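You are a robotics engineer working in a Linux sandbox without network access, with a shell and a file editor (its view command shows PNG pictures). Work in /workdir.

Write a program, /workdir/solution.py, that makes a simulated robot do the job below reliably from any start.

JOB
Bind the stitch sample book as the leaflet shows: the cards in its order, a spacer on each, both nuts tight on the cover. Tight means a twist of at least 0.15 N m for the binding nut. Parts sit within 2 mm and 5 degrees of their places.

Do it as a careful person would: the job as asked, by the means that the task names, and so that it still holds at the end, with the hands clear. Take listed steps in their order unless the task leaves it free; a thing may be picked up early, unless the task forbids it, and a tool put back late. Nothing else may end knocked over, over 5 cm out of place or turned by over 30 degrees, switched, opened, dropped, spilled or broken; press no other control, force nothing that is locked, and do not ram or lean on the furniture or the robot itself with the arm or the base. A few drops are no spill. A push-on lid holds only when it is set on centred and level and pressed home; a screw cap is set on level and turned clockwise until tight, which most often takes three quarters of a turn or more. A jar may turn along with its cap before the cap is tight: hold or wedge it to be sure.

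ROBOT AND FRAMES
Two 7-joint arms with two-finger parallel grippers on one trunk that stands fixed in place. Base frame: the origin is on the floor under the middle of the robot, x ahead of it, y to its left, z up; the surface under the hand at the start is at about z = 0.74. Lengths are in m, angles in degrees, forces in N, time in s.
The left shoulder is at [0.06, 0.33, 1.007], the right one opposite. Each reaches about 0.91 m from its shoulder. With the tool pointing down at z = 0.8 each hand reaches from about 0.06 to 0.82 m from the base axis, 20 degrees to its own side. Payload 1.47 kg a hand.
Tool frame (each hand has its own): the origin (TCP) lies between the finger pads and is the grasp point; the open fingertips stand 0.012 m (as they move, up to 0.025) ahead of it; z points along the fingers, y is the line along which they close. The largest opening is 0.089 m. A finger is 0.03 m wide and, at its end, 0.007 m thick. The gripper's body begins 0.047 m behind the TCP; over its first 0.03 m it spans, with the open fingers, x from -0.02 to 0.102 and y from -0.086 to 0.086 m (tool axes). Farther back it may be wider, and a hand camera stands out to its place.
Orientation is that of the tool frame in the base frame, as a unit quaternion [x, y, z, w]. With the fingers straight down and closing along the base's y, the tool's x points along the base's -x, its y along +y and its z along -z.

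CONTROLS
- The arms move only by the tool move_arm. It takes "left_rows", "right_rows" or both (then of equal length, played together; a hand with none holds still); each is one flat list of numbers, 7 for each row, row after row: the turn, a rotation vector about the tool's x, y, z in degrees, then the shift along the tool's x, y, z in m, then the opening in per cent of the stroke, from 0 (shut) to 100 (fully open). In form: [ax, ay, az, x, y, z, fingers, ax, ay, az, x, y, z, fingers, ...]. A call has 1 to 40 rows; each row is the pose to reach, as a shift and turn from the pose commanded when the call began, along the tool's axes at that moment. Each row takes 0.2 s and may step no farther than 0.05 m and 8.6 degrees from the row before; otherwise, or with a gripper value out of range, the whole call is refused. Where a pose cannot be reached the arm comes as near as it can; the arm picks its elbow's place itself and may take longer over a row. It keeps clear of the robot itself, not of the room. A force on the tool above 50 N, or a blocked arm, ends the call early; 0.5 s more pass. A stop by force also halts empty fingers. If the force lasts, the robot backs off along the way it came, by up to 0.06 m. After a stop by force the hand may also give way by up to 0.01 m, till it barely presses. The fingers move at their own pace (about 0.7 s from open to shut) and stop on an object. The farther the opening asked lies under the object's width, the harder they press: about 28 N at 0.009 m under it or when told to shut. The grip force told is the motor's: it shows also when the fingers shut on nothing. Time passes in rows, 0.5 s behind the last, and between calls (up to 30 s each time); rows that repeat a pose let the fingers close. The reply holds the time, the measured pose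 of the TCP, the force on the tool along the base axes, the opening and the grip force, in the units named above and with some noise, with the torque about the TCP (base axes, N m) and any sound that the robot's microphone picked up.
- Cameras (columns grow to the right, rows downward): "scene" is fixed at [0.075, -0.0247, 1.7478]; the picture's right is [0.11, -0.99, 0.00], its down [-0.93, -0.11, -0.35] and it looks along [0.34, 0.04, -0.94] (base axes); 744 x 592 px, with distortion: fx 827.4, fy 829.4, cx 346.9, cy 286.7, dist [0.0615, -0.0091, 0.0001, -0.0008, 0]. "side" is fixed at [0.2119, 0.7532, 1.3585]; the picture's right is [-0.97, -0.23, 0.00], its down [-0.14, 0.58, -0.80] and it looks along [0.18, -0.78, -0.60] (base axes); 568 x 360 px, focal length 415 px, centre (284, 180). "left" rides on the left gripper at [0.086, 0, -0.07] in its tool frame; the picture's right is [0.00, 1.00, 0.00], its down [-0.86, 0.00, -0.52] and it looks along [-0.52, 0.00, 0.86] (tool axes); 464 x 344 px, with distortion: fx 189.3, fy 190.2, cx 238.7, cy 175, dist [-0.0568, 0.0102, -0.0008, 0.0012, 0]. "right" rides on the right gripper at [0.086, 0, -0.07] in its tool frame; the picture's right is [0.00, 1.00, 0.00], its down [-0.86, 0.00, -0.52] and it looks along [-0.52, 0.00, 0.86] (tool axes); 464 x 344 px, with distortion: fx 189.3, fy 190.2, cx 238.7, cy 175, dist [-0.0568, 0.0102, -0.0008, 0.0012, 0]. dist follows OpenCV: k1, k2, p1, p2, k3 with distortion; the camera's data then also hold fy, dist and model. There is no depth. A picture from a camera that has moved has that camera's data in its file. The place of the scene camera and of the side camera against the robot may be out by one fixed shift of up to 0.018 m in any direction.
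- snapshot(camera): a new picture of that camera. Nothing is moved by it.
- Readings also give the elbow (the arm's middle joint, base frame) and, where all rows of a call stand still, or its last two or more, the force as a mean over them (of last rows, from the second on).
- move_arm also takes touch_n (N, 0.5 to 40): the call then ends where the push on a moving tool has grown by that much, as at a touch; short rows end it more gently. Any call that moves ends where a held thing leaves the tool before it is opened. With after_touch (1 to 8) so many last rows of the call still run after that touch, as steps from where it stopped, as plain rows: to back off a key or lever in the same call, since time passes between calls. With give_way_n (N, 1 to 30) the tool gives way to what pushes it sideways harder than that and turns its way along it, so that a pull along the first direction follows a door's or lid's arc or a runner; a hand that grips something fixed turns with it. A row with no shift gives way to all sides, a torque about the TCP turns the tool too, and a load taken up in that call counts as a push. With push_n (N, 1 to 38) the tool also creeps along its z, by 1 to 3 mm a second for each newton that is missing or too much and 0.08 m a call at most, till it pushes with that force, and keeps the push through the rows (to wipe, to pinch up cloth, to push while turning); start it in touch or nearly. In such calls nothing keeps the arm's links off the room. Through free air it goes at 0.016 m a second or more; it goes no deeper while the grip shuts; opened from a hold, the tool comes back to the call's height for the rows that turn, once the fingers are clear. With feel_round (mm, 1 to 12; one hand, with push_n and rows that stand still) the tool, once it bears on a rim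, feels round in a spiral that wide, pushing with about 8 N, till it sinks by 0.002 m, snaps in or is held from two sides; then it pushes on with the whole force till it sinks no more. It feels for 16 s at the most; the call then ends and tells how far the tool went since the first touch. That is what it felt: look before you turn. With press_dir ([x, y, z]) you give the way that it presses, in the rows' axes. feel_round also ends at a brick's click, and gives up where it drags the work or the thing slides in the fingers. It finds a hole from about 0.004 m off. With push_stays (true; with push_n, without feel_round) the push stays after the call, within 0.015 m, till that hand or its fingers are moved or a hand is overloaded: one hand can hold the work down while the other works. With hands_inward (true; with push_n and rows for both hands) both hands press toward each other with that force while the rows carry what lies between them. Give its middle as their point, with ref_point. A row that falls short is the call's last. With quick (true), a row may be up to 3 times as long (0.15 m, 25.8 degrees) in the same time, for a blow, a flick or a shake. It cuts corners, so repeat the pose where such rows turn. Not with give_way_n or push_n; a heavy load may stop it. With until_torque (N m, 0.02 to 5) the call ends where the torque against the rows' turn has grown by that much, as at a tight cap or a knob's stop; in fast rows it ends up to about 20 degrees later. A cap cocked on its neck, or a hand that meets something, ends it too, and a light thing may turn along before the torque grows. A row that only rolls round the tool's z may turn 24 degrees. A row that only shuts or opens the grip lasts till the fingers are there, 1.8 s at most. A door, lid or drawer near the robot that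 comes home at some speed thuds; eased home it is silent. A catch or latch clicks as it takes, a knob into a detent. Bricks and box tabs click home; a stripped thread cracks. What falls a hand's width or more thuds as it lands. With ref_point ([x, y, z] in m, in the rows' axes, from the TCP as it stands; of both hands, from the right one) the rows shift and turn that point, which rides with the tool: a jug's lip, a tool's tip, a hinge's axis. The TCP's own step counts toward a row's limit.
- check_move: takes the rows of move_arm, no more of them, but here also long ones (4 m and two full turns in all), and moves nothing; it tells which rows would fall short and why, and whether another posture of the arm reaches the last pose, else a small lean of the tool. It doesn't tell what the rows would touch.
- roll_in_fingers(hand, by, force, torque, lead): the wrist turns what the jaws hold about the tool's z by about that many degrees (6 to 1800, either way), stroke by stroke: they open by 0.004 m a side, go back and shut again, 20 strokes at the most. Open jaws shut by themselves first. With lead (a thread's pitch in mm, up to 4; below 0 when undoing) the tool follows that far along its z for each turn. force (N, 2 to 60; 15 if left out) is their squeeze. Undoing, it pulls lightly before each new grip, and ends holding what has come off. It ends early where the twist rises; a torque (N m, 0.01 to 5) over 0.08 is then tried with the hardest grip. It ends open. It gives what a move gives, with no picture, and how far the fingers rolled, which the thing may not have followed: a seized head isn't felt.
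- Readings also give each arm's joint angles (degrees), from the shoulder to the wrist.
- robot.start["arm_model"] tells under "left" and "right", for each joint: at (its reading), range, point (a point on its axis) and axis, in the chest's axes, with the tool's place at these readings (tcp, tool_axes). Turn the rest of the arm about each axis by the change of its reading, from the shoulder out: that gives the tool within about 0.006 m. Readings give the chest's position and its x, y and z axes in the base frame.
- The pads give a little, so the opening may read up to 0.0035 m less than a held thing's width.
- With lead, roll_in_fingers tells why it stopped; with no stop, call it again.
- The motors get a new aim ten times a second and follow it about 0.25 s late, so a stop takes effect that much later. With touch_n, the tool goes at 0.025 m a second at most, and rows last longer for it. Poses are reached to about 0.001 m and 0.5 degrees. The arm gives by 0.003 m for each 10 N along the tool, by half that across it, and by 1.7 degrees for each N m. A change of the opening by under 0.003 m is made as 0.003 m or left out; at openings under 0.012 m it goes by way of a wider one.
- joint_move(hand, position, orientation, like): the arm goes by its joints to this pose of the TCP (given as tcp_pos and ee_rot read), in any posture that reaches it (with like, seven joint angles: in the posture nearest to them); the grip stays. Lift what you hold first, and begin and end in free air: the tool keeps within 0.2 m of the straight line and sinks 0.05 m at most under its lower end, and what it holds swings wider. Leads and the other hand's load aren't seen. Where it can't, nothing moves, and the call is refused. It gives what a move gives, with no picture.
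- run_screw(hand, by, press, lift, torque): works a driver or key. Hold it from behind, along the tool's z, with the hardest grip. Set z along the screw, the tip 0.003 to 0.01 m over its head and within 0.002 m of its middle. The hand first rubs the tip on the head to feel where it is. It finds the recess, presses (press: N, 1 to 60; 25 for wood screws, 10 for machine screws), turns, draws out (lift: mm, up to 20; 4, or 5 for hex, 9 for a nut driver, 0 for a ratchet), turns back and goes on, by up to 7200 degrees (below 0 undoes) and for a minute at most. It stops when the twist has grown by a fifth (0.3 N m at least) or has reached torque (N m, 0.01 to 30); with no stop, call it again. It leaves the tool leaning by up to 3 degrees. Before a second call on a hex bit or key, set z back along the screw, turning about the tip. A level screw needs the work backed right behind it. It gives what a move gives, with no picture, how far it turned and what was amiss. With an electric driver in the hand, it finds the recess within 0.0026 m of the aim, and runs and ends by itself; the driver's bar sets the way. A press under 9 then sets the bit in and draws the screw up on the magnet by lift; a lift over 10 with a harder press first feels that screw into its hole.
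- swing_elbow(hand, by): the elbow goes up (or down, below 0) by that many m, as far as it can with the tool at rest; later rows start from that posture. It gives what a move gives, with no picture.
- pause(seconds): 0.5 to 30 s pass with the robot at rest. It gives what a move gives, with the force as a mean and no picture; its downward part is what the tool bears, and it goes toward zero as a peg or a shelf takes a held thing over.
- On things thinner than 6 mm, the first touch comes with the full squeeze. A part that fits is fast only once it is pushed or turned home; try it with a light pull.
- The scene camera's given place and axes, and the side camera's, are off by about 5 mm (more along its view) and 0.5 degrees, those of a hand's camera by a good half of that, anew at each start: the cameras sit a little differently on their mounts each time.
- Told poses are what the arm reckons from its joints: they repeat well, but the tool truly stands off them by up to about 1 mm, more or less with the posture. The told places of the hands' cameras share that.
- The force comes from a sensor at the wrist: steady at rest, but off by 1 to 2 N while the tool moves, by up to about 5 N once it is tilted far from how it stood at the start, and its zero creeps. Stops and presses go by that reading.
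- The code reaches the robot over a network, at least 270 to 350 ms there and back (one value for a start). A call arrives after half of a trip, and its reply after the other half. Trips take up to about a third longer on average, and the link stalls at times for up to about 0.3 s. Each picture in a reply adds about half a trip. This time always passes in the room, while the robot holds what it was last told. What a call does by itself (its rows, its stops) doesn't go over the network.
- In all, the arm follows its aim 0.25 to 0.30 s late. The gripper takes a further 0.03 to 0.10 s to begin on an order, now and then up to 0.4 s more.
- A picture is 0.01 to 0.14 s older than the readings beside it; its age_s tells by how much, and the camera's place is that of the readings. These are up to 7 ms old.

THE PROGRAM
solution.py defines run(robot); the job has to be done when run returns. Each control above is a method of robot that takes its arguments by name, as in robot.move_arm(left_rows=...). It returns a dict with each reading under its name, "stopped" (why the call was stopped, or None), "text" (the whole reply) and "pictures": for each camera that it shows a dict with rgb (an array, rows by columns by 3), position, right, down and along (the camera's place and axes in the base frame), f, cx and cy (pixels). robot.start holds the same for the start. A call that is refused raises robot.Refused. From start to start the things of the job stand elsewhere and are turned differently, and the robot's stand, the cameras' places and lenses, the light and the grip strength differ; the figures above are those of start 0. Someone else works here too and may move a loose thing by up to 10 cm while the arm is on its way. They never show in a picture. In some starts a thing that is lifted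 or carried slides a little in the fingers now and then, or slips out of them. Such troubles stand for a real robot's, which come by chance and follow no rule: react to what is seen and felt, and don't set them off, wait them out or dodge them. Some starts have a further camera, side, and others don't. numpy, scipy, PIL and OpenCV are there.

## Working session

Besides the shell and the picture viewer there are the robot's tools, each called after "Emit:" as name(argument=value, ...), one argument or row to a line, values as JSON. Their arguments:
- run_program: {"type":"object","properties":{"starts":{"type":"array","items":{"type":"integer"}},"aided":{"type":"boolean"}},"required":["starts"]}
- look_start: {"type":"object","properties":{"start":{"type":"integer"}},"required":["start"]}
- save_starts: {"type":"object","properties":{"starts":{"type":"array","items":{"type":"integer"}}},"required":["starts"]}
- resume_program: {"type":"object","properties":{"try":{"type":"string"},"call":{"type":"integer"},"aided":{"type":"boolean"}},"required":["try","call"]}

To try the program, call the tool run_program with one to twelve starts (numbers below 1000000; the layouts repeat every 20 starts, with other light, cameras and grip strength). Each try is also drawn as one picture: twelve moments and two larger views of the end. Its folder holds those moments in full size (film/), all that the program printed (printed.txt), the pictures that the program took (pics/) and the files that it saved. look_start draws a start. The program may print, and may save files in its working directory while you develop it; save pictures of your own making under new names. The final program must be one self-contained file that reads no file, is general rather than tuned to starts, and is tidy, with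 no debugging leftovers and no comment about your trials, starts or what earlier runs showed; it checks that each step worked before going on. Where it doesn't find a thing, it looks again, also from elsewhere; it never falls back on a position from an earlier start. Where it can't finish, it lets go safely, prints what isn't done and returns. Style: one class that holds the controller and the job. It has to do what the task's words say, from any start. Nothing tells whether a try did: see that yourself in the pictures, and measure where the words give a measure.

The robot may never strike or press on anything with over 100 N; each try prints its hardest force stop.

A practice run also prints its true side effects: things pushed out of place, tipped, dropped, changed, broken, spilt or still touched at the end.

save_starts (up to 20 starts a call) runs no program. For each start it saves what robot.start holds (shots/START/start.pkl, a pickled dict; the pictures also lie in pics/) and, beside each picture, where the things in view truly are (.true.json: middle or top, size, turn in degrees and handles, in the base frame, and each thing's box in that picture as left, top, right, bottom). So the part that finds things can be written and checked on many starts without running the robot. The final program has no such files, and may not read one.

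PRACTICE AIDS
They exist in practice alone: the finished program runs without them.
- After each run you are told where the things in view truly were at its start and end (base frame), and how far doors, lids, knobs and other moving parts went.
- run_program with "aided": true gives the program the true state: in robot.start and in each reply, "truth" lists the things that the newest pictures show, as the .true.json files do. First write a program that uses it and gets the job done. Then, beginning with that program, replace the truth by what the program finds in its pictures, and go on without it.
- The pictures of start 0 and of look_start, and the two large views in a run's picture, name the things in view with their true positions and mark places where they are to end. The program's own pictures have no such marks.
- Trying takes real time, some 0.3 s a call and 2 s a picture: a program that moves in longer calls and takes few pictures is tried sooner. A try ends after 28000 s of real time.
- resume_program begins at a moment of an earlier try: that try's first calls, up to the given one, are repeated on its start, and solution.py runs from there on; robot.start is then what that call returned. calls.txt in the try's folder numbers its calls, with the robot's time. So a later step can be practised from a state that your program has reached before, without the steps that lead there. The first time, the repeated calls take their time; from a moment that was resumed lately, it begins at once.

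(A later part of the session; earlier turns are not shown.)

View /workdir/v/a.png

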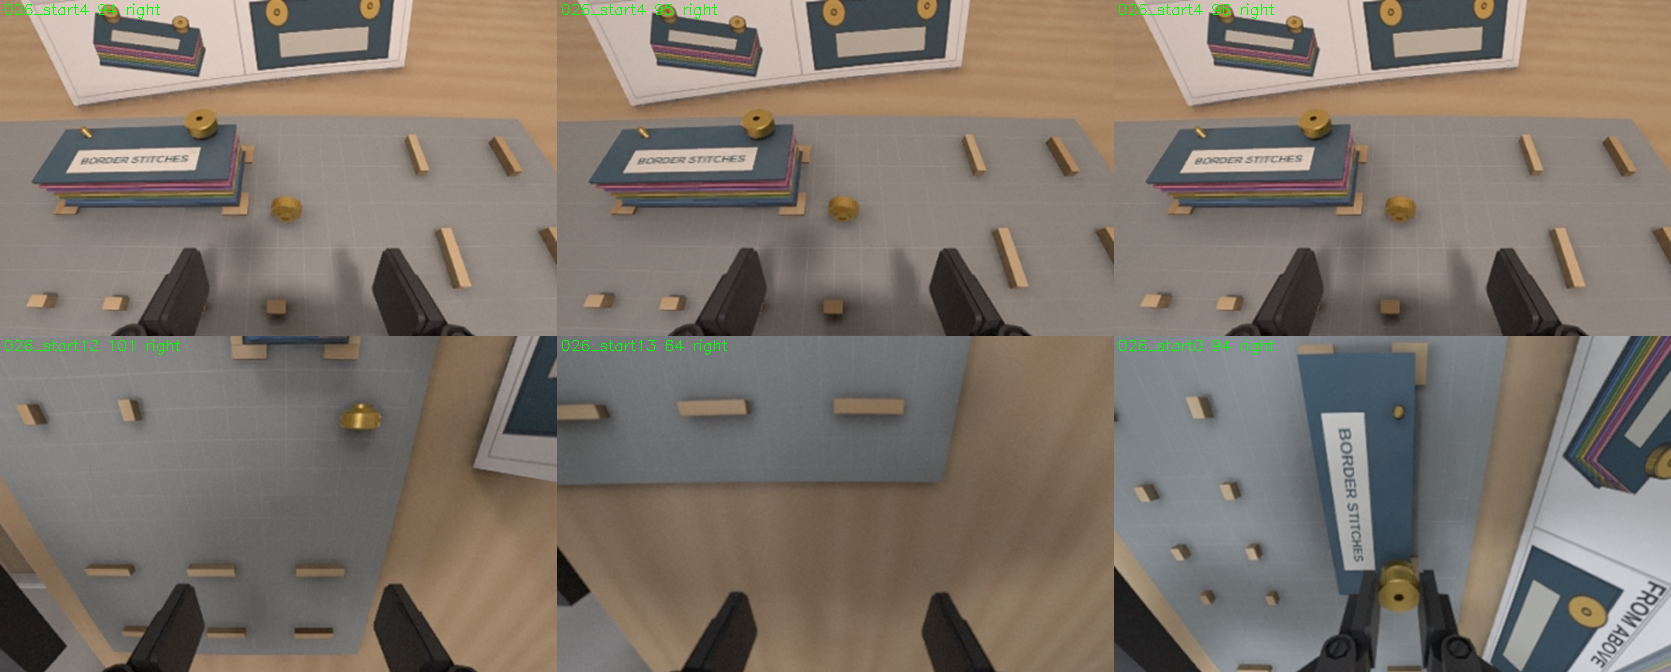

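```bash
cd /workdir && ls && wc -l src/* && cat build.sh && cat src/c_job.py | sed -n 1,420p
```

```text
__pycache__
build.sh
dev
exp
pics
runs
shots
solution.py
src
src_v1
src_v2
src_v3
src_v4
src_v5
start0
v
   472 src/a_vision.py
   274 src/b_find.py
  1121 src/c_job.py
    88 src/z_dev.py
  1955 total
#!/bin/bash
# usage: build.sh clean | build.sh dev [stop stage]
cd /workdir
if [ "$1" = clean ]; then cat src/a_vision.py src/b_find.py src/c_job.py | grep -v '# DEV$' > solution.py
else cat src/a_vision.py src/b_find.py src/c_job.py src/z_dev.py > solution.py; echo "STOP_AT = '$2'" >> solution.py; fi
python3 -m py_compile solution.py && wc -l solution.py


# ---------------------------------------------------------------- ways to grip

DOWN = turn('x', 180)
JAW_ROOM = 0.007            # between each open finger and the part
PUSH = 0.06                 # how far the fingers go to push a part out of a corner
LEAN = 24                   # how far the tool may lean at the board with its camera down,
STEEP_LEAN = 60             # and with its camera up
NUT_GRIP = shift(z=fingertip(NUT.width) - 0.007) @ DOWN     # the pose of a well held nut in the tool frame


def flat_grasps(part, depth):
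    """Ways to take a flat part: by its long edges, or by its faces if it stands steeply.

    Each gives the tool's pose at full depth, how much of that depth it can spare, and a cost.
    One that is square to the part holds poorly unless it is deep: only a corner of the pads gets low enough.
    An awkward one is only good for laying the part down somewhere else.
    """
    shape, pose = part.shape, part.pose
    sine, cosine = np.abs(unit(pose[2, 1:3]))
    steep, width = sine > 0.77, shape.width * cosine + shape.height * sine
    edge = (shape.width * sine * (1 if steep else -1) + shape.height * cosine) / 2
    depth, least = (0.014, 0.006) if steep else (depth, 0.002)
    for along, half, lean in itertools.product((0, 12, -12, 24, -24, 40, -40, 58, -58), (0, 180), (0, 6, -6, 10, -10, 14, -14)):
        place = carried(pose, (along * MM, 0, -shape.height / 2)) + (0, 0, edge)
        tool = shift(*place) @ turn('z', yaw_of(pose) + half) @ DOWN @ turn('y', lean)
        slant = abs(tool[:3, 2] @ pose[:3, 0])
        yield SimpleNamespace(
            pose=tool @ shift(z=depth - 0.0075 * slant - fingertip(width)), width=width,
            spare=depth - least + 0.004 * slant, square=slant < 0.08,
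            awkward=abs(along) > 30 or slant > 0.3 or sine > (0.2 if shape is SPACER else 0.09),
            cost=0.008 * abs(along) + 0.02 * abs(lean) + 1.2 * slant)


def nut_grasps(part):
    """The same for a nut. One that lies tilted is taken by the ends of its level diameter,
    one that lies upside down with the lean that leaves most room for turning it over."""
    axis, tilted = part.pose[:3, 2], tilt_of(part.pose) > 20
    heading = np.arctan2(axis[1], axis[0]) / DEG if tilted else 0
    yaws = (0, 15, -15, 180, 165, 195) if tilted else range(0, 360, 15)
    for yaw, lean, aside in itertools.product(yaws, steps(LEAN, LEAN / 2), (0, 7, -7, 12, -12)):
        tool = shift(*(part.pose @ KNOB)[:3, 3]) @ turn('z', heading + yaw) @ DOWN @ turn('y', lean)
        cost = 0.08 * abs(aside) + 0.3 * (tilted and yaw % 180 != 0)
        yield SimpleNamespace(
            pose=tool @ shift(aside * MM, 0, -(NUT_GRIP @ KNOB)[2, 3]), width=NUT.width, spare=0.003,
            square=False, awkward=bool(part.stray or lean or aside),
            cost=cost + (0.12 * (lean + LEAN) if axis[2] < -0.9 else 0.02 * abs(lean)))


# ---------------------------------------------------------------- the controller and the job

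HANDS = {'left': 1, 'right': -1}
ATTEMPTS = 16
EASY_POSTURE = (40, 30, -15, 90, 10, 65)    # the first six joints with the elbow up and the shoulder unwound
GRIPPER_HULL = np.vstack([box((-0.02,), (-0.086, 0.086), (-0.047,)), box((0.11,), (-0.03, 0.03), (-0.047, -0.11)),
                          box((-0.05,), (-0.05, 0.05), (-0.11,))])
LEAFLET_FOOT = box(steps(0.21, 0.003), np.arange(0, 0.06, 0.004), (0,))


def cheapest(options):
    return min(options, key=lambda option: option.cost, default=None)


class Binder:
    """Finds the parts, stacks them on the posts and tightens the nuts, with whichever hand is nearer."""

    def __init__(self, robot):
        self.robot, self.readings = robot, robot.start
        self.arms = {hand: self.describe_arm(hand) for hand in HANDS}
        self.hand = None        # the hand that is out at work
        self.held = None        # the part that it holds, with its pose in the tool frame
        self.book = shift(z=TABLE_GUESS + TABLE_DEPTH)
        self.leaflet = None
        self.fixtures = JIG.top  # points on what is fixed to the board, in the book's frame
        self.loose = []         # the parts last seen lying about
        self.misses = []        # in the present step: the tool's poses at grips that failed,
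        self.pushes = []        # those from which it pushed a part,
        self.phantoms = []      # and sightings that a close look did not bear out
        self.layers = 0         # how many parts are on the posts
        self.fastened = []      # the hand that tightened each nut, and its pose then in the book's frame
        self.to_do = (['finding the back cover', 'reading the leaflet']
                      + [f'{shape.name} {layer // 2 + 1}' for layer, shape in enumerate(LAYERS[:-1])]
                      + ['the front cover', 'the first nut', 'the second nut', 'trying the first nut again'])

    def describe_arm(self, hand):
        model, start = self.readings['arm_model'][hand], self.readings
        points, axis = np.array(model['point']), np.array(model['tool_axes'][2])
        wrist = points[5] - model['tcp']
        tool = self.measured(hand)
        return SimpleNamespace(
            shoulder=points[1] @ np.array(start['chest axes']) + start['chest position'],
            span=np.linalg.norm(points[3] - points[1]) + np.linalg.norm(points[5] - points[3]),
            behind=wrist @ axis, aside=np.linalg.norm(np.cross(wrist, axis)),
            sense=np.sign(axis @ model['axis'][6]), aim=tool, gap=start[hand + '_finger_gap'],
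            camera=inverse(tool) @ make_view(start['pictures'][hand]).camera, mount=np.eye(4),
            offset=np.eye(4), book=None)

    # ------------------------------------------------------------ what an arm can do

    @property
    def arm(self):
        return self.arms[self.hand]

    def reading(self, name):
        return self.readings[f'{self.hand}_{name}']

    def measured(self, hand):
        return frame(Rotation.from_quat(self.readings[hand + '_ee_rot']).as_matrix(), self.readings[hand + '_tcp_pos'])

    def reaches(self, hand, pose):
        arm = self.arms[hand]
        flange = carried(pose, (0, 0, arm.behind)) - arm.shoulder
        sideways = np.linalg.norm(np.cross(flange, pose[:3, 2]))
        return np.hypot(flange @ pose[:3, 2], sideways - arm.aside) < arm.span - 0.014

    def within_reach(self, hand, pose):
        """The pose drawn level toward the shoulder until the arm reaches it."""
        toward = (self.arms[hand].shoulder - pose[:3, 3]) * (1, 1, 0)
        options = (shift(*toward * share) @ pose for share in np.arange(0, 0.6, 0.01))
        return next((option for option in options if self.reaches(hand, option)), pose)

    def wrist(self, hand):
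        """The last joint's angle, counted clockwise as seen from above."""
        return self.arms[hand].sense * self.readings[hand + '_joint angles'][6]

    def wrist_plan(self, hand, start, wrist, goal, free=True):
        """The turn about the vertical between two poses, and about where the last joint ends.
        In free air it is the long way round if that joint needs it."""
        arm = self.arms[hand]
        before, after = (np.arctan2(*(pose[:3, 3] - arm.shoulder)[1::-1]) / DEG for pose in (start, goal))
        short = wrapped(yaw_of(goal) - yaw_of(start))
        ends = {way: wrist + wrapped(after - before) - way for way in (short, short - 360, short + 360)}
        way = short if abs(ends[short]) < 175 or not free else min(ends, key=lambda option: abs(ends[option]))
        return way, ends[way]

    def wrist_at(self, hand, pose):
        return self.wrist_plan(hand, self.arms[hand].aim, self.wrist(hand), pose)[1]

    def strain(self, hand, pose):
        """A cost for how far the tool leans away from its own shoulder."""
        shoulder = shift(*self.arms[hand].shoulder)
        return 5 * max(0.0, apart(pose @ shift(z=-0.1), shoulder) - apart(pose, shoulder))

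    def clears_leaflet(self, pose):
        if self.leaflet is None:
            return True
        x, y, z = carried(inverse(self.leaflet) @ pose, GRIPPER_HULL).T
        return not ((np.abs(x) < 0.235) & (y < 0.33) & (z < 0.012) & (z > -0.2)).any()

    def feasible(self, hand, pose):
        return (self.reaches(hand, pose) and self.reaches(hand, shift(z=0.07) @ pose)
                and abs(self.wrist_at(hand, pose)) < 160 and self.clears_leaflet(pose))

    def viewpoint(self, pose):
        """The pose drawn back as far as the arm's reach and the leaflet demand."""
        pose = self.within_reach(self.hand, pose)
        while not self.clears_leaflet(pose):
            pose = shift(x=-0.01) @ pose
        return pose

    def easy_yaw(self, hand):
        """With this yaw the camera points to the middle, and the wrist has room to both sides."""
        return -90 * HANDS[hand]

    def wound_up(self):
        """Whether the shoulder has swung over to its other side, where the arm errs differently."""
        first, second, third = np.abs(self.reading('joint angles')[:3])
        return second > 15 and max(first, third) > 85

    def hands(self):
        """Both hands, the one at work first."""
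        return sorted(HANDS, key=lambda hand: hand != self.hand)

    # ------------------------------------------------------------ moving

    def play(self, rows, **options):
        """Plays rows of shift (m) and turn (rad) from the commanded pose, and keeps track of that pose."""
        arm, rows = self.arm, np.array(rows)
        opening = np.full((len(rows), 1), min(100.0, 100 * arm.gap / STROKE))
        flat = np.hstack([rows[:, 3:] / DEG, rows[:, :3], opening]).ravel().tolist()
        self.readings = self.robot.move_arm(**{self.hand + '_rows': flat}, **options)
        actual, aim = self.measured(self.hand), arm.aim @ twist(rows[-1])
        if self.readings['stopped']:
            ends = np.vstack([np.zeros(6), rows, 2 * rows[-1] - (rows[-2] if len(rows) > 1 else 0)])
            path = [arm.aim @ twist(first + share * (second - first))
                    for first, second in zip(ends, ends[1:]) for share in np.arange(0, 1, 0.1)]
            aim = min(path, key=lambda pose: np.linalg.norm(untwist(inverse(pose) @ actual) * np.repeat([1, 0.1], 3)))
        error = untwist(inverse(aim) @ actual)
        astray = np.linalg.norm(error[:3]) > 0.006 or np.linalg.norm(error[3:]) > 2.5 * DEG
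        arm.aim = aim @ twist(error * (1 if astray else 0 if options else 0.2))
        note('play', self, len(rows), error, options, astray)  # DEV
        return not self.readings['stopped'] and not astray

    def move(self, *goals, step=0.04, **options):
        """Moves through the poses, and tells whether it got there."""
        path, wrist = [self.arm.aim], self.wrist(self.hand)
        for goal in goals:
            start = path[-1]
            free = min(start[2, 3], goal[2, 3]) > self.travel_height() - 0.003
            way, wrist = self.wrist_plan(self.hand, start, wrist, goal, free)
            lean = untwist(inverse(start) @ turn('z', -way) @ goal) * np.repeat([0, 1], 3)
            length = goal[:3, 3] - start[:3, 3]
            count = max(1, np.linalg.norm(length) / step, (abs(way) + np.linalg.norm(lean) / DEG) / 8)
            for share in np.linspace(0, 1, int(np.ceil(count)) + 1)[1:]:
                rotation = turn('z', way * share) @ start @ twist(lean * share)
                path.append(frame(rotation[:3, :3], start[:3, 3] + length * share))
        path = path[1:] + path[-1:] * (0 if options else 2)
        while path:
            rows = [untwist(inverse(self.arm.aim) @ pose) for pose in path[:40]]
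            rows = list(itertools.takewhile(lambda row: np.linalg.norm(row[3:]) < 170 * DEG, rows))
            if not self.play(rows, **options):
                return False
            path = path[len(rows):]
        return True

    def fly(self, goal):
        """Goes to a pose by way of a height that clears the posts."""
        start = self.arm.aim
        height = max(self.travel_height(), min(start[2, 3], goal[2, 3]))
        if self.held:
            lowest = body(self.held.shape, goal @ self.held.grip)[:, 2].min()
            height = max(height, goal[2, 3] + self.book[2, 3] + POST_HEIGHT + 0.012 - lowest)
        return self.move(*(at_height(pose, height) for pose in (start, goal) if pose[2, 3] < height - 0.002), goal)

    def travel(self, goal):
        """Flies to a pose. If the arm falls short or winds up on the way, it sets out anew from an easy posture."""
        if self.fly(goal) and not self.wound_up():
            return True
        if self.held and not self.holds():
            return False
        middle = [0.5, HANDS[self.hand] * 0.12, TABLE_GUESS + 0.2]
        if self.fly(frame(self.arm.aim[:3, :3], middle)):
            with contextlib.suppress(self.robot.Refused):
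                self.readings = self.robot.joint_move(
                    hand=self.hand, position=middle, orientation=Rotation.from_matrix(goal[:3, :3]).as_quat().tolist(),
                    like=[*EASY_POSTURE, float(self.arm.sense * self.wrist_at(self.hand, goal))])
                self.arm.aim = self.measured(self.hand)
                note('UNWOUND', self.reading('joint angles'), self.readings['stopped'])  # DEV
        return self.fly(goal)

    def reach(self, goal):
        """Travels to a pose at which the arm's posture doesn't matter."""
        return self.fly(goal) or self.travel(goal)

    def travel_height(self):
        return self.book[2, 3] + POST_HEIGHT + 0.046

    def rise(self):
        if self.arm.aim[2, 3] < self.travel_height():
            self.move(at_height(self.arm.aim, self.travel_height()), step=0.015)

    def withdraw(self):
        """Rises back along the tool's own axis, the way that it came in."""
        self.move(backed(self.arm.aim, max(self.travel_height(), self.arm.aim[2, 3])), step=0.015)

    def lower(self, goal, force, step=0.002):
        """Goes gently to a pose, stops at a touch, and tells how much height is left."""
        self.move(goal, step=step, touch_n=force)
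        return self.measured(self.hand)[2, 3] - goal[2, 3]

    def roll(self, degrees, sink=0.0, rate=24.0, **options):
        """Sets the fingers, then turns the tool about its own axis while it goes ahead by sink."""
        shares = np.linspace(0, 1, int(np.ceil(abs(degrees) / rate)) + 1)
        return self.play([(0, 0, sink * share, 0, 0, degrees * DEG * share) for share in shares], **options)

    def fingers(self, gap):
        self.arm.gap = gap
        self.play(np.zeros((2, 6)))

    def holds(self):
        gap = self.reading('finger_gap')
        return gap > 0.0006 and abs(gap - self.held.gap) < 0.0028 and self.reading('grip_force') > 3

    def touch(self, spots, force, yaws=(0, 90, 180, 270), reach=0.004):
        """Brings shut fingers down on the first of some spots on the book that suits an arm, and up to reach past it.
        Gives how far over the spot they met something."""
        for hand, spot in itertools.product(self.hands(), spots):
            tools = [shift(*spot) @ turn('z', yaw) @ DOWN @ shift(z=-fingertip(0)) for yaw in yaws]
            tools = [tool for tool in tools if self.feasible(hand, self.book @ tool)]
            if tools:
                self.use(hand)
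                self.arm.gap = 0
                tool = min((self.book @ tool for tool in tools), key=lambda tool: -tool[:3, 0] @ self.arm.aim[:3, 0])
                if self.travel(at_height(tool, max(self.travel_height(), tool[2, 3] + 0.012))):
                    self.lower(shift(z=0.004) @ tool, force, 0.005)
                    return self.lower(shift(z=-reach) @ tool, force) - reach
        raise RuntimeError('the book is out of reach')

    def gauge(self, spot, force, references):
        """Touches a spot on the book. If it seems off, a touch on a known height first takes out the arm's own error."""
        high = self.touch([spot], force)
        if 0.001 < abs(high) < 0.0045:
            error = self.touch(references, 2.5, (0, 180))
            note('REFERENCE', high * 1e3, error * 1e3)  # DEV
            if abs(error) < 0.0035:
                self.book = self.arm.book = shift(z=error) @ self.book
            high = self.touch([spot], force)
        return high

    def park(self):
        self.reach(shift(0.32, HANDS[self.hand] * 0.39, TABLE_GUESS + 0.27) @ turn('z', self.easy_yaw(self.hand)) @ DOWN)

    def use(self, hand):
        """Makes this the hand at work, with the other one out of its way."""
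        if hand != self.hand:
            self.hand = next(other for other in HANDS if other != hand)
            self.park()
            self.hand = hand
            if self.arm.book is not None:
                self.book = self.arm.book

    # ------------------------------------------------------------ looking

    def view_of(self, camera, picture):
        view = make_view(picture)
        if camera not in HANDS:
            return view
        arm = self.arms[camera]
        view.tool, view.reading = arm.offset @ view.camera @ inverse(arm.camera), self.measured(camera)
        view.camera = view.tool @ arm.camera @ arm.mount
        return without(view, *gripper_bodies(view.tool, self.readings[camera + '_finger_gap']))

    def look(self, camera=None):
        camera = camera or self.hand
        return self.view_of(camera, self.robot.snapshot(camera=camera)['pictures'][camera])

    def look_from(self, pose):
        self.travel(self.viewpoint(pose))
        return self.look()

    def uncluttered(self, view):
        """The view without the nuts on the posts and the leaflet, whose drawings look much like the parts."""
        margin = 0.001 + 0.022 * np.linalg.norm(view.camera[:3, 3] - self.book[:3, 3])
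        hidden = [body(NUT, self.nut_seat(post), margin) for post in range(len(self.fastened))]
        if self.leaflet is not None:
            hidden.append(carried(self.leaflet, box(steps(0.215, 0.043), np.linspace(0.006, 0.31, 9), (0,))))
        return without(view, *hidden)

    def overlook(self, hand, x, y, height):
        """A picture with the hand's camera high over a place."""
        self.use(hand)
        self.arm.gap = STROKE
        tool = turn('z', self.easy_yaw(hand)) @ DOWN @ turn('y', 12)
        return self.look_from(shift(x, y, self.book[2, 3] + height) @ tool @ shift(x=-0.02))

    def outlooks(self):
        """Pictures of the work place, each from somewhere else."""
        x, y = self.book[:2, 3] if self.book[0, 3] else (0.5, 0.0)
        hands = self.hands()
        yield self.look('scene')
        for hand in hands:
            yield self.overlook(hand, x - 0.06, y + HANDS[hand] * 0.17, 0.2)
        self.park()
        yield self.look('scene')
        for hand, (ahead, aside) in itertools.product(hands[::-1], ((0.03, 0.0), (-0.18, 0.05), (-0.16, 0.28), (0.03, 0.28))):
            yield self.overlook(hand, x + ahead, np.clip(y + HANDS[hand] * aside, -0.45, 0.45), 0.15)

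    # ------------------------------------------------------------ keeping track of the parts

    def seat(self, layer):
        return self.book @ shift(y=CARD.spine - LAYERS[layer].spine, z=(layer + 1) * CARD.height)

    def nut_seat(self, post):
        return self.seat(len(LAYERS) - 1) @ shift(POSTS[post], COVER.spine, NUT.height)

    def stack(self, layers):
        """The corners of the back cover with so many parts on it."""
        return body(CARD, self.book @ shift(z=layers * CARD.height), 0.001, layers * CARD.height)

    def on_book(self, nut):
        return nut.pose[2, 3] > self.book[2, 3] + STACK_HEIGHT

    def floor(self, points):
        """The height of the board, or of the table beside it, under each point."""
        places = carried(inverse(self.book), points)[:, :2]
        on_board = ((places > BOARD[0]) & (places < BOARD[1])).all(1)
        return self.book[2, 3] - np.where(on_board, BOARD_DEPTH, TABLE_DEPTH)

    def obstacles(self, near, radius, but=None):
        """Points on top of all that stands within a radius of a pose."""
        things = [(self.book, self.fixtures), (self.leaflet, LEAFLET_FOOT)]
        things += [(self.seat(layer), LAYERS[layer].top) for layer in range(self.layers)[-2:]]
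        things += [(self.nut_seat(post), NUT.top) for post in range(len(self.fastened))]
        things += [(part.pose, part.shape.top) for part in self.loose if part is not but]
        points = np.vstack([carried(*thing) for thing in things])
        return points[np.linalg.norm(points[:, :2] - near[:2, 3], axis=1) < radius]

    def settle(self, part, slack):
        """Calls a part a stray unless it lies as parts are laid out. That, or the floor under it, tells its height."""
        shape, level = part.shape, levelled(part.pose)
        floor = self.floor(carried(level, 1.1 * NUT_RIM[:, :3]) if shape is NUT else body(shape, level))
        lying = floor.max() + shape.height
        if shape is NUT:
            neat, height = np.ptp(floor) == 0 and part.pose[2, 2] > 0, lying
        else:
            square = abs((yaw_of(level) - yaw_of(self.book) + 45) % 90 - 45) < 4
            neat, height = square and apart(level, self.book) > 0.11, self.book[2, 3] + REST_HEIGHT
        part.stray = not (neat and tilt_of(part.pose) < 3 and abs(level[2, 3] - height) < slack)
        if not part.stray:
            part.pose = at_height(level, height)
        elif shape is not NUT and tilt_of(part.pose) < 6 and level[2, 3] < lying + 0.0018 and part.pose[2, 2] > 0:
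            part.pose = at_height(level, np.clip(level[2, 3], floor.min() + shape.height, lying) if np.ptp(floor) else lying)

    def sight_nuts(self, views, place, radius, count):
        """The nuts round a place: those that lie low, where the book may hide part of them, and those on the book."""
        rises, x, y, z = range(-9, 19, 3) if len(views) > 1 else (0,), *self.book[:3, 3]
        fits = find_nuts([without(view, self.stack(self.layers)) for view in views], (*place, z + 0.006), radius, count, rises)
        if self.layers == len(LAYERS):
            fits += filter(self.on_book, find_nuts(views, (x, y, z + STACK_HEIGHT + 0.009), 0.08, 2, rises))
        return distinct(fits, lambda *poses: apart(*poses) < 0.02)

    def survey(self, views, shape, near=None, tilted=False, slack=0.015):
        """Notes the loose parts of a shape that some views show near a pose, or anywhere, and gives them."""
        views = [self.uncluttered(view) for view in views]
        place, radius, count = ((0.5, 0.0), 0.5, 14) if near is None else (near[:2, 3], 0.13, 6)
        centre = (*place, self.book[2, 3] + 0.008)
        if shape is NUT:
            fits = self.sight_nuts(views, place, radius, count // 2 + 1)
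        else:
```

```bash
cd /workdir && sed -n 420,780p src/c_job.py
```

```text
        else:
            fits = find_flat(views, shape, centre, radius, count, tilted)
        if shape is SPACER and tilted and near is None:
            fits += [found for found in find_standing(without(views[0], self.stack(self.layers)), centre, radius)
                     if not any(self.same(part, found) for part in fits + self.loose)]
        note('survey', shape.name, len(views), [(round(f.support, 2), untwist(f.pose), round(tilt_of(f.pose))) for f in fits])  # DEV
        for found in fits:
            self.settle(found, slack)
            self.loose = [part for part in self.loose if not self.same(part, found)]
        self.loose += fits
        return fits

    def suits(self, part, shape, colour):
        return part.shape is shape and (colour is None or np.linalg.norm(part.tint - colour) < 0.2)

    def same(self, first, second):
        """Whether two sightings are of one part."""
        if not self.suits(first, second.shape, second.tint):
            return False
        if first.shape is SPACER:
            return in_line(first.pose, second.pose, 0.026, 12)
        return first.shape is not NUT or apart(first.pose, second.pose) < 0.026

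    def forget(self, part):
        self.loose = [other for other in self.loose if other is not part]

    def known(self, shape, colour=None):
        return [part for part in self.loose if self.suits(part, shape, colour)]

    def doubts(self, part):
        return sum(other.shape is part.shape and apart(other.pose, part.pose) < 0.02 for other in self.phantoms)

    def seek(self, shape, colour, count):
        """The known loose parts of a kind; looks round until there are enough of them or no place is left."""
        def short():
            return sum(not self.doubts(part) for part in self.known(shape, colour)) < count

        for number, view in enumerate(self.outlooks() if short() else ()):
            self.survey([view], shape)
            if number > 2 and shape is not NUT and short():
                self.survey([view], shape, tilted=True)
            if not short():
                break
        if not self.known(shape, colour):
            raise RuntimeError(f'a {shape.name} is nowhere to be seen')
        return self.known(shape, colour)

    # ------------------------------------------------------------ getting ready

    def find_book(self, views):
        for view in itertools.chain(views, self.outlooks()):
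            found = best(find_flat([view], BACK, (0.5, 0.0, self.book[2, 3]), 0.45, 14))
            if found and found.support > 0.7:
                self.book = levelled(slid(view, found.pose, self.book[2, 3]))
                return
        raise RuntimeError('the back cover is nowhere to be seen')

    def nearer_hand(self, pose):
        return min(HANDS, key=lambda hand: np.linalg.norm(self.arms[hand].shoulder - pose[:3, 3]))

    def leaflet_views(self, views):
        """Pictures of the leaflet from in front of it, by either hand and from more than one distance."""
        foot = shift(*self.book[:3, 3] + (0.14, 0, -TABLE_DEPTH)) @ turn('z', -90)
        for view in views:
            found = find_leaflet(view, foot)
            if found.support > 0.75:
                self.leaflet = found.pose
                break
        hands = sorted(HANDS, key=lambda hand: hand != self.nearer_hand(foot))
        for distance, hand in itertools.product((0.27, 0.34), hands):
            self.use(hand)
            sheet = foot @ LEAFLET_SLOPE if self.leaflet is None else self.leaflet
            camera = sheet @ shift(-0.03 * HANDS[hand], 0.27) @ turn('x', 8) @ shift(z=distance) @ turn('y', 180)
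            self.arm.gap, before = STROKE, self.arm.aim
            self.reach(self.within_reach(hand, camera @ inverse(self.arm.camera)))
            view = self.look()
            self.reach(before)
            found = find_leaflet(view, foot)
            note('leaflet', found.support, untwist(inverse(sheet) @ found.pose))  # DEV
            if found.support > 0.55:
                self.leaflet = found.pose
                yield view

    def read_leaflet(self, views):
        """The cards' tints in the leaflet's order."""
        for view in self.leaflet_views(views):
            for earlier, shape in itertools.product(views, (CARD, COVER, SPACER)):
                self.survey([earlier], shape)
            cards = self.seek(CARD, None, SAMPLES)
            if len(cards) < SAMPLES:
                raise RuntimeError('a card is nowhere to be seen')
            order = read_order(view, self.leaflet, np.array([card.tint for card in cards]))
            if order is not None:
                return order
        raise RuntimeError('the leaflet could not be read')

    def book_views(self, hand):
        """Three pictures of the back cover with the hand turned three ways, and its pose by each of them."""
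        for lift in (0, 0.02, 0.04):
            views, poses = [], []
            for yaw, height in ((0, 0.09), (self.easy_yaw(hand), 0.12), (-165 * HANDS[hand], 0.09)):
                self.travel(self.within_reach(hand, shift(*self.book[:3, 3]) @ shift(z=height + lift) @ turn('z', yaw) @ DOWN))
                view = self.look()
                found = best(find_flat([self.uncluttered(view)], BACK, self.book[:3, 3], 0.12, 5))
                if not found:
                    break
                reverse = found.pose[:3, 0] @ self.book[:3, 0] < 0
                self.book = at_height(levelled(found.pose), self.book[2, 3]) @ turn('z', 180 * reverse)
                views.append(view)
                poses.append(found.pose @ turn('z', 180 * reverse))
            else:
                return views, poses
        raise RuntimeError('the back cover does not show from close by')

    def align(self, views):
        """Finds the fixed shift between the arm's readings and its camera's told places, and moves the views by it."""
        slopes = np.vstack([np.hstack([view.tool[:3, :3], np.eye(3)[:, :2]]) for view in views])
        misses = np.concatenate([(view.reading - view.tool)[:3, 3] for view in views])
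        in_tool, level = np.split(np.linalg.lstsq(slopes, misses, rcond=None)[0], [3])
        note('aligned', in_tool * 1e3, level * 1e3)  # DEV
        self.arm.camera, self.arm.offset = shift(*-in_tool) @ self.arm.camera, shift(*level)
        for view in views:
            view.camera = self.arm.offset @ view.camera

    def calibrate(self, hand):
        """Finds where the book stands for this hand, and how its camera sits, by three looks and a touch."""
        self.use(hand)
        self.arm.gap = 0.05
        views, poses = self.book_views(hand)
        side = turn('z', 0 if posts_side(views, poses) > 0 else 180)
        self.align(views)
        rough = fit(views, BACK, self.book, (5, 5, 3, 0, 0, 1), (4, 0.4), (2, 2, 1.2, 0.8), poses)
        self.book = self.arm.book = rough.pose @ side
        height = self.touch([(x, -0.01, 0) for x in (0, 0.06, -0.06)], 2.5, (90, 270), 0.009)
        self.rise()
        self.use(hand)
        if abs(height) > 0.007:
            raise RuntimeError('the back cover was not felt where it was seen')
        exact = fit(views, BACK, shift(z=height) @ rough.pose, (3, 3, 0, 0, 0, 1), (4, 0.4), (2, 2, 1.2, 0.8), poses)
        note('calibrated', hand, rough.support, untwist(rough.pose), exact.support, untwist(exact.pose), untwist(exact.mount))  # DEV
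        if exact.support < 0.6:
            raise RuntimeError('the back cover could not be measured')
        self.arm.mount = exact.mount
        self.book = self.arm.book = exact.pose @ side

    # ------------------------------------------------------------ choosing a part and a grip

    def headroom(self, obstacles, tool, width, room=JAW_ROOM):
        """How much deeper the fingers could go, standing open by some room round a width and shutting on it."""
        x, y, z = carried(inverse(tool), obstacles).T
        outside = np.abs(y) - width / 2 - room
        setback = np.interp(outside, (0.0085, 0.009, 0.016, 0.03), (0, 0.018, 0.03, 0.06))
        near = (np.abs(x) < 0.017) & (outside > -room - 0.001) & (outside < 0.05)
        span = width / 2 + room + 0.007
        tips = carried(tool, box((-0.015, 0.015), (-span, span), (fingertip(width),)))
        return min((z + setback - fingertip(width))[near].min(initial=1), (tips[:, 2] - self.floor(tips)).min())

    def seats(self):
        """The poses in which the next flat part may lie on the posts."""
        seat = self.seat(self.layers)
        return [seat, seat @ turn('z', 180)] if LAYERS[self.layers] is SPACER else [seat]

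    def over_post(self, hand):
        """The tool's pose that grips the next nut on its seat."""
        return shift(*self.nut_seat(len(self.fastened))[:3, 3]) @ turn('z', self.easy_yaw(hand)) @ inverse(NUT_GRIP)

    def placeable(self, hand, shape, grip):
        """Whether a hand can bring a part to its place, given the part's pose in the tool frame."""
        if shape is NUT:
            return self.feasible(hand, self.over_post(hand))
        return any(self.feasible(hand, seat @ inverse(grip)) for seat in self.seats())

    def plan(self, part):
        """The best hand and grip for a part. Strays come cheap, most of all near the book, and covered parts dear."""
        shape, obstacles = part.shape, self.obstacles(part.pose, 0.15, part)
        x, y, z = carried(inverse(part.pose), obstacles).T
        covered = ((np.abs(x) < shape.length / 2) & (np.abs(y) < shape.width / 2) & (z > 0.002)).any()
        in_the_way = apart(part.pose, self.book) < 0.09 and (shape is not NUT or self.on_book(part))
        urgency = part.stray * (15 if in_the_way else 2 * (shape is not NUT)) - 3 * covered - 8 * self.doubts(part)
        grasps = nut_grasps(part) if shape is NUT else flat_grasps(part, 0.006 if self.layers < len(LAYERS) - 2 else 0.0045)
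        chosen = SimpleNamespace(cost=np.inf)
        for grasp in sorted(grasps, key=lambda grasp: grasp.cost):
            if grasp.cost - urgency > chosen.cost:
                break
            lack = max(0.0, 0.0004 - self.headroom(obstacles, grasp.pose, grasp.width))
            pose, shallow, blocked = grasp.pose @ shift(z=-min(lack, grasp.spare)), lack > 0.0005, lack > grasp.spare
            risk = 100 * lack + 3 * blocked + 0.4 * (shallow and grasp.square) + sum(
                0.3 * (apart(pose, miss) < 0.08) + 0.4 * (apart(pose, miss) < 0.008 and askew(pose, miss) < 9)
                for miss in self.misses)
            for hand in HANDS:
                feasible = self.feasible(hand, pose)
                awkward = grasp.awkward or not self.placeable(hand, shape, inverse(pose) @ part.pose)
                cost = (grasp.cost + risk + awkward + 20 * (not feasible) - urgency
                        + np.linalg.norm(pose[:3, 3] - self.arms[hand].shoulder) + 0.1 * (hand != self.hand)
                        + abs(wrapped(yaw_of(pose) - self.easy_yaw(hand))) / 900 + self.strain(hand, pose))
                chosen = cheapest([chosen, SimpleNamespace(
                    part=part, hand=hand, pose=pose, width=grasp.width, cost=cost, awkward=awkward, feasible=feasible,
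                    shallow=shallow, blocked=blocked)])
        return chosen

    def glance(self, plan):
        """Looks at a flat part from close above, and gives it if it lies on its rests there."""
        part = plan.part
        self.arm.gap = part.shape.width + 0.02
        fits = self.survey([self.look_from(at_height(plan.pose, self.travel_height()))], part.shape, part.pose, slack=0.0023)
        return [found for found in fits if not found.stray and apart(found.pose, part.pose) < 0.03]

    def study(self, plan):
        """Looks at a part from three sides, and gives those of its shape that lie near enough to be seen well."""
        part, shape = plan.part, plan.part.shape
        self.arm.gap = STROKE
        if shape is NUT:
            height, yaw, places = 0.1, self.easy_yaw(self.hand), ((-36, 0), (-71, -45), (-71, 45))
        else:
            height, yaw, places = 0.125, yaw_of(plan.pose), ((20, 0), (-30, -60), (-30, 60))
        if shape is NUT and apart(part.pose, self.book) < 0.11:
            height += 0.025
        hover = shift(*part.pose[:2, 3], self.book[2, 3] + height) @ turn('z', yaw) @ DOWN
        views = [self.look_from(hover @ shift(x * MM, y * MM)) for x, y in places]
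        for other in (CARD, COVER, SPACER, NUT):
            if other is not shape and self.known(other):
                self.survey(views[:1], other, part.pose)
        fits = self.survey(views, shape, part.pose, True, 0.004 if shape is NUT else 0.002)
        return [found for found in fits if apart(found.pose, part.pose) < (0.05 if shape is NUT else 0.12)]

    def inspect(self, plan):
        """Gives the parts that a close look at a planned grip shows well enough to grip them."""
        part = plan.part
        self.forget(part)
        fits = [] if part.shape is NUT or part.stray else self.glance(plan)
        fits = fits or self.study(plan)
        self.phantoms = [seen for seen in [*self.phantoms, part] if not any(
            self.suits(found, seen.shape, seen.tint) and apart(found.pose, seen.pose) < 0.04 for found in fits)]
        return fits

    def locate(self, shape, colour, count):
        """Chooses a part of a kind and looks at it. Gives the plan to take it, or None if that needs another look."""
        if self.readings['clock'] > PATIENCE:
            raise RuntimeError('the job was taking too long')
        plan = cheapest(map(self.plan, self.seek(shape, colour, count)))
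        self.use(plan.hand)
        fresh, plans = self.inspect(plan), []
        for part in fresh:
            if not part.stray:
                self.fixtures = np.vstack([self.fixtures, *(carried(inverse(self.book) @ part.pose, rest) for rest in shape.rests)])
        for plan in map(self.plan, self.known(shape, colour)):
            plan.ready = plan.hand == self.hand and any(plan.part is part for part in fresh)
            plan.cost -= 0.25 * plan.ready
            plans.append(plan)
        plan = cheapest(plans)
        note('plan', plan and (plan.hand, plan.ready, plan.part.stray, plan.cost, 'A' * bool(plan.awkward) + 'S' * bool(plan.shallow) + 'B' * bool(plan.blocked) + '!' * (not plan.feasible), untwist(inverse(plan.part.pose) @ plan.pose @ DOWN)))  # DEV
        if plan and not plan.feasible and plan.ready:
            raise RuntimeError(f'a {shape.name} lies out of reach')
        return plan if plan and plan.ready else None

    # ------------------------------------------------------------ picking up and putting down

    def reach_round(self, plan):
        """Brings the open fingers down round a part; where it lies low, they feel for what it lies on."""
        self.arm.gap = plan.width + 2 * JAW_ROOM
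        top = body(plan.part.shape, plan.part.pose)[:, 2].max()
        if not self.travel(backed(plan.pose, max(self.travel_height(), top + 0.04))):
            return False
        if not plan.shallow:
            return self.lower(plan.pose, 4, 0.005) < 0.0025
        advance = fingertip(plan.width) - fingertip(self.arm.gap)
        self.lower(shift(z=0.003) @ plan.pose, 4, 0.005)
        left = self.lower(shift(z=-advance - 0.003) @ plan.pose, 3)
        return left < 0.0048 and self.move(shift(z=left - 0.0033 if left > 0.0008 else 0) @ plan.pose)

    def lanes(self, part):
        """Ways to push a flat part along its length with shut fingers: where they set out, their way, and a cost."""
        shape, obstacles, yaw = part.shape, self.obstacles(part.pose, 0.22, part), yaw_of(part.pose)
        for sense, across, half in itertools.product((1, -1), steps(shape.width / 2, shape.width / 4), (0, 180)):
            way = carried(turn('z', yaw), (sense * PUSH, 0, 0))
            behind = carried(part.pose, (-sense * shape.length / 2, across, 0)) - 0.02 * unit(way)
            tool = shift(*behind) @ turn('z', yaw + half) @ DOWN @ shift(z=-fingertip(0))
            depth = min(0.005, *(self.headroom(obstacles, shift(*way * share) @ tool, 0, 0) for share in np.linspace(0, 1, 4)))
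            x, y, z = carried(inverse(part.pose @ shift(sense * (shape.length + PUSH) / 2)), obstacles).T
            hits = (np.abs(x) < PUSH / 2) & (np.abs(y) < shape.width / 2) & (z > 0.001 - shape.height)
            crowd = (np.abs(x - sense * 0.01) < 0.018) & (np.abs(y) < shape.width / 2 + 0.016) & (z > -shape.height)
            tried = sum(apart(tool, earlier) < 0.03 for earlier in self.pushes)
            cost = (400 * max(0.0, 0.003 - depth) + 2 * (depth < 0.001) + hits.any() + crowd.any() + crowd.sum() / 500
                    + 5 * abs(across) + 0.6 * tried + abs(self.wrist_at(self.hand, tool)) / 1500
                    + 20 * (not all(self.feasible(self.hand, pose) for pose in (tool, shift(*way) @ tool))))
            yield SimpleNamespace(pose=tool @ shift(z=max(depth, 0.001)), way=way, cost=cost)

    def push(self, part):
        """Pushes a flat part along its length until its far end lies free."""
        lane = cheapest(self.lanes(part))
        note('push', lane.way * 1e3, lane.cost, untwist(inverse(part.pose) @ lane.pose @ shift(z=fingertip(0)) @ DOWN))  # DEV
        self.pushes.append(lane.pose)
        self.arm.gap = 0
        if self.travel(at_height(lane.pose, max(self.travel_height(), lane.pose[2, 3] + 0.03))):
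            self.lower(shift(z=0.006) @ lane.pose, 3, 0.005)
            left = self.lower(shift(z=-0.002) @ lane.pose, 2.5)
            start = shift(z=left - 0.0013) @ lane.pose
            if left < 0.005 and self.move(start):
                self.move(shift(*lane.way) @ start, step=0.005, touch_n=3)
                part.pose = shift(*self.arm.aim[:2, 3] - start[:2, 3]) @ part.pose

    def grip(self, plan):
        """Shuts the fingers on a part; tells whether it sits in them fit to go to its place."""
        part = plan.part
        self.fingers(max(0.0, plan.width - (0.012 if plan.shallow else 0.007)))
        if plan.awkward and self.reading('grip_force') < 3:
            self.fingers(0)
        self.forget(part)
        self.held = SimpleNamespace(shape=part.shape, tint=part.tint, grip=inverse(self.measured(self.hand)) @ part.pose,
                                    gap=self.reading('finger_gap') if plan.awkward else plan.width - 0.001)
        if plan.awkward or part.shape is not NUT:
            return not plan.awkward
        x, _, z = self.held.grip[:3, 3]
        self.held.hole = shift(x, 0, z) @ DOWN
        well = self.nut_slip(self.look()) < 0.0025
        self.held.grip = shift(x, self.held.hole[1, 3], z) @ DOWN
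        return well

    def take(self, plan):
        """Grips a part and lifts it; tells whether it is held fit to go to its place.
        A flat one is pushed along instead if it is hemmed in, or has been missed twice."""
        misses = sum(apart(plan.pose, miss) < 0.07 for miss in self.misses)
        if plan.part.shape is not NUT and (misses < 5 if plan.blocked else misses % 3 == 2):
            self.push(plan.part)
        elif self.reach_round(plan):
            well = self.grip(plan)
            if self.holds():
                self.withdraw()
            if not self.holds():
                self.misses.append(plan.pose)
            elif well:
                return True
            self.put_aside()
            return False
        plan.part.stray = True
        self.misses.append(plan.pose)
        self.withdraw()
        return False

    def let_go(self):
        """Opens the fingers, and notes where the part should be."""
        held, self.held = self.held, None
        self.loose.append(SimpleNamespace(shape=held.shape, tint=held.tint, pose=self.arm.aim @ held.grip, stray=True))
        self.fingers(held.shape.width + 2 * JAW_ROOM)

    def free_place(self):
        """A tool pose that stands the held part on a clear patch of the board, leaning so that it falls the right way up.
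        A hand that can bring the part to its place has to reach that patch."""
        shape, grip, obstacles, options = self.held.shape, self.held.grip, self.obstacles(self.book, 0.5), []
        if shape is NUT:
            upright = np.arctan2(grip[0, 2], -grip[2, 2]) / DEG
            lean = turn('y', STEEP_LEAN if 120 < upright < 170 else np.clip(upright, -LEAN, LEAN))
        else:
            lean = turn('x', np.copysign(25, -grip[1, 2]) if self.held.gap < 0.006 else 0)
        takers = [(hand, way) for hand in HANDS for way in (DOWN, turn('z', 180) @ DOWN) if self.placeable(hand, shape, way)]
        for x, y, yaw in itertools.product(steps(0.2, 0.02), np.arange(-0.16, 0.05, 0.04), range(0, 360, 90)):
            spot = self.book @ shift(x, y, -BOARD_DEPTH) @ turn('z', yaw)
            corners = body(shape, spot @ DOWN @ lean @ grip)
            tool = shift(*spot[:3, 3] - (*corners.mean(0)[:2], corners[:, 2].min())) @ spot @ DOWN @ lean
            along, across, _ = np.abs(carried(inverse(spot), obstacles)).T
            crowd = ((along < shape.length / 2 + 0.014) & (across < shape.width / 2 + 0.022)).sum()
```

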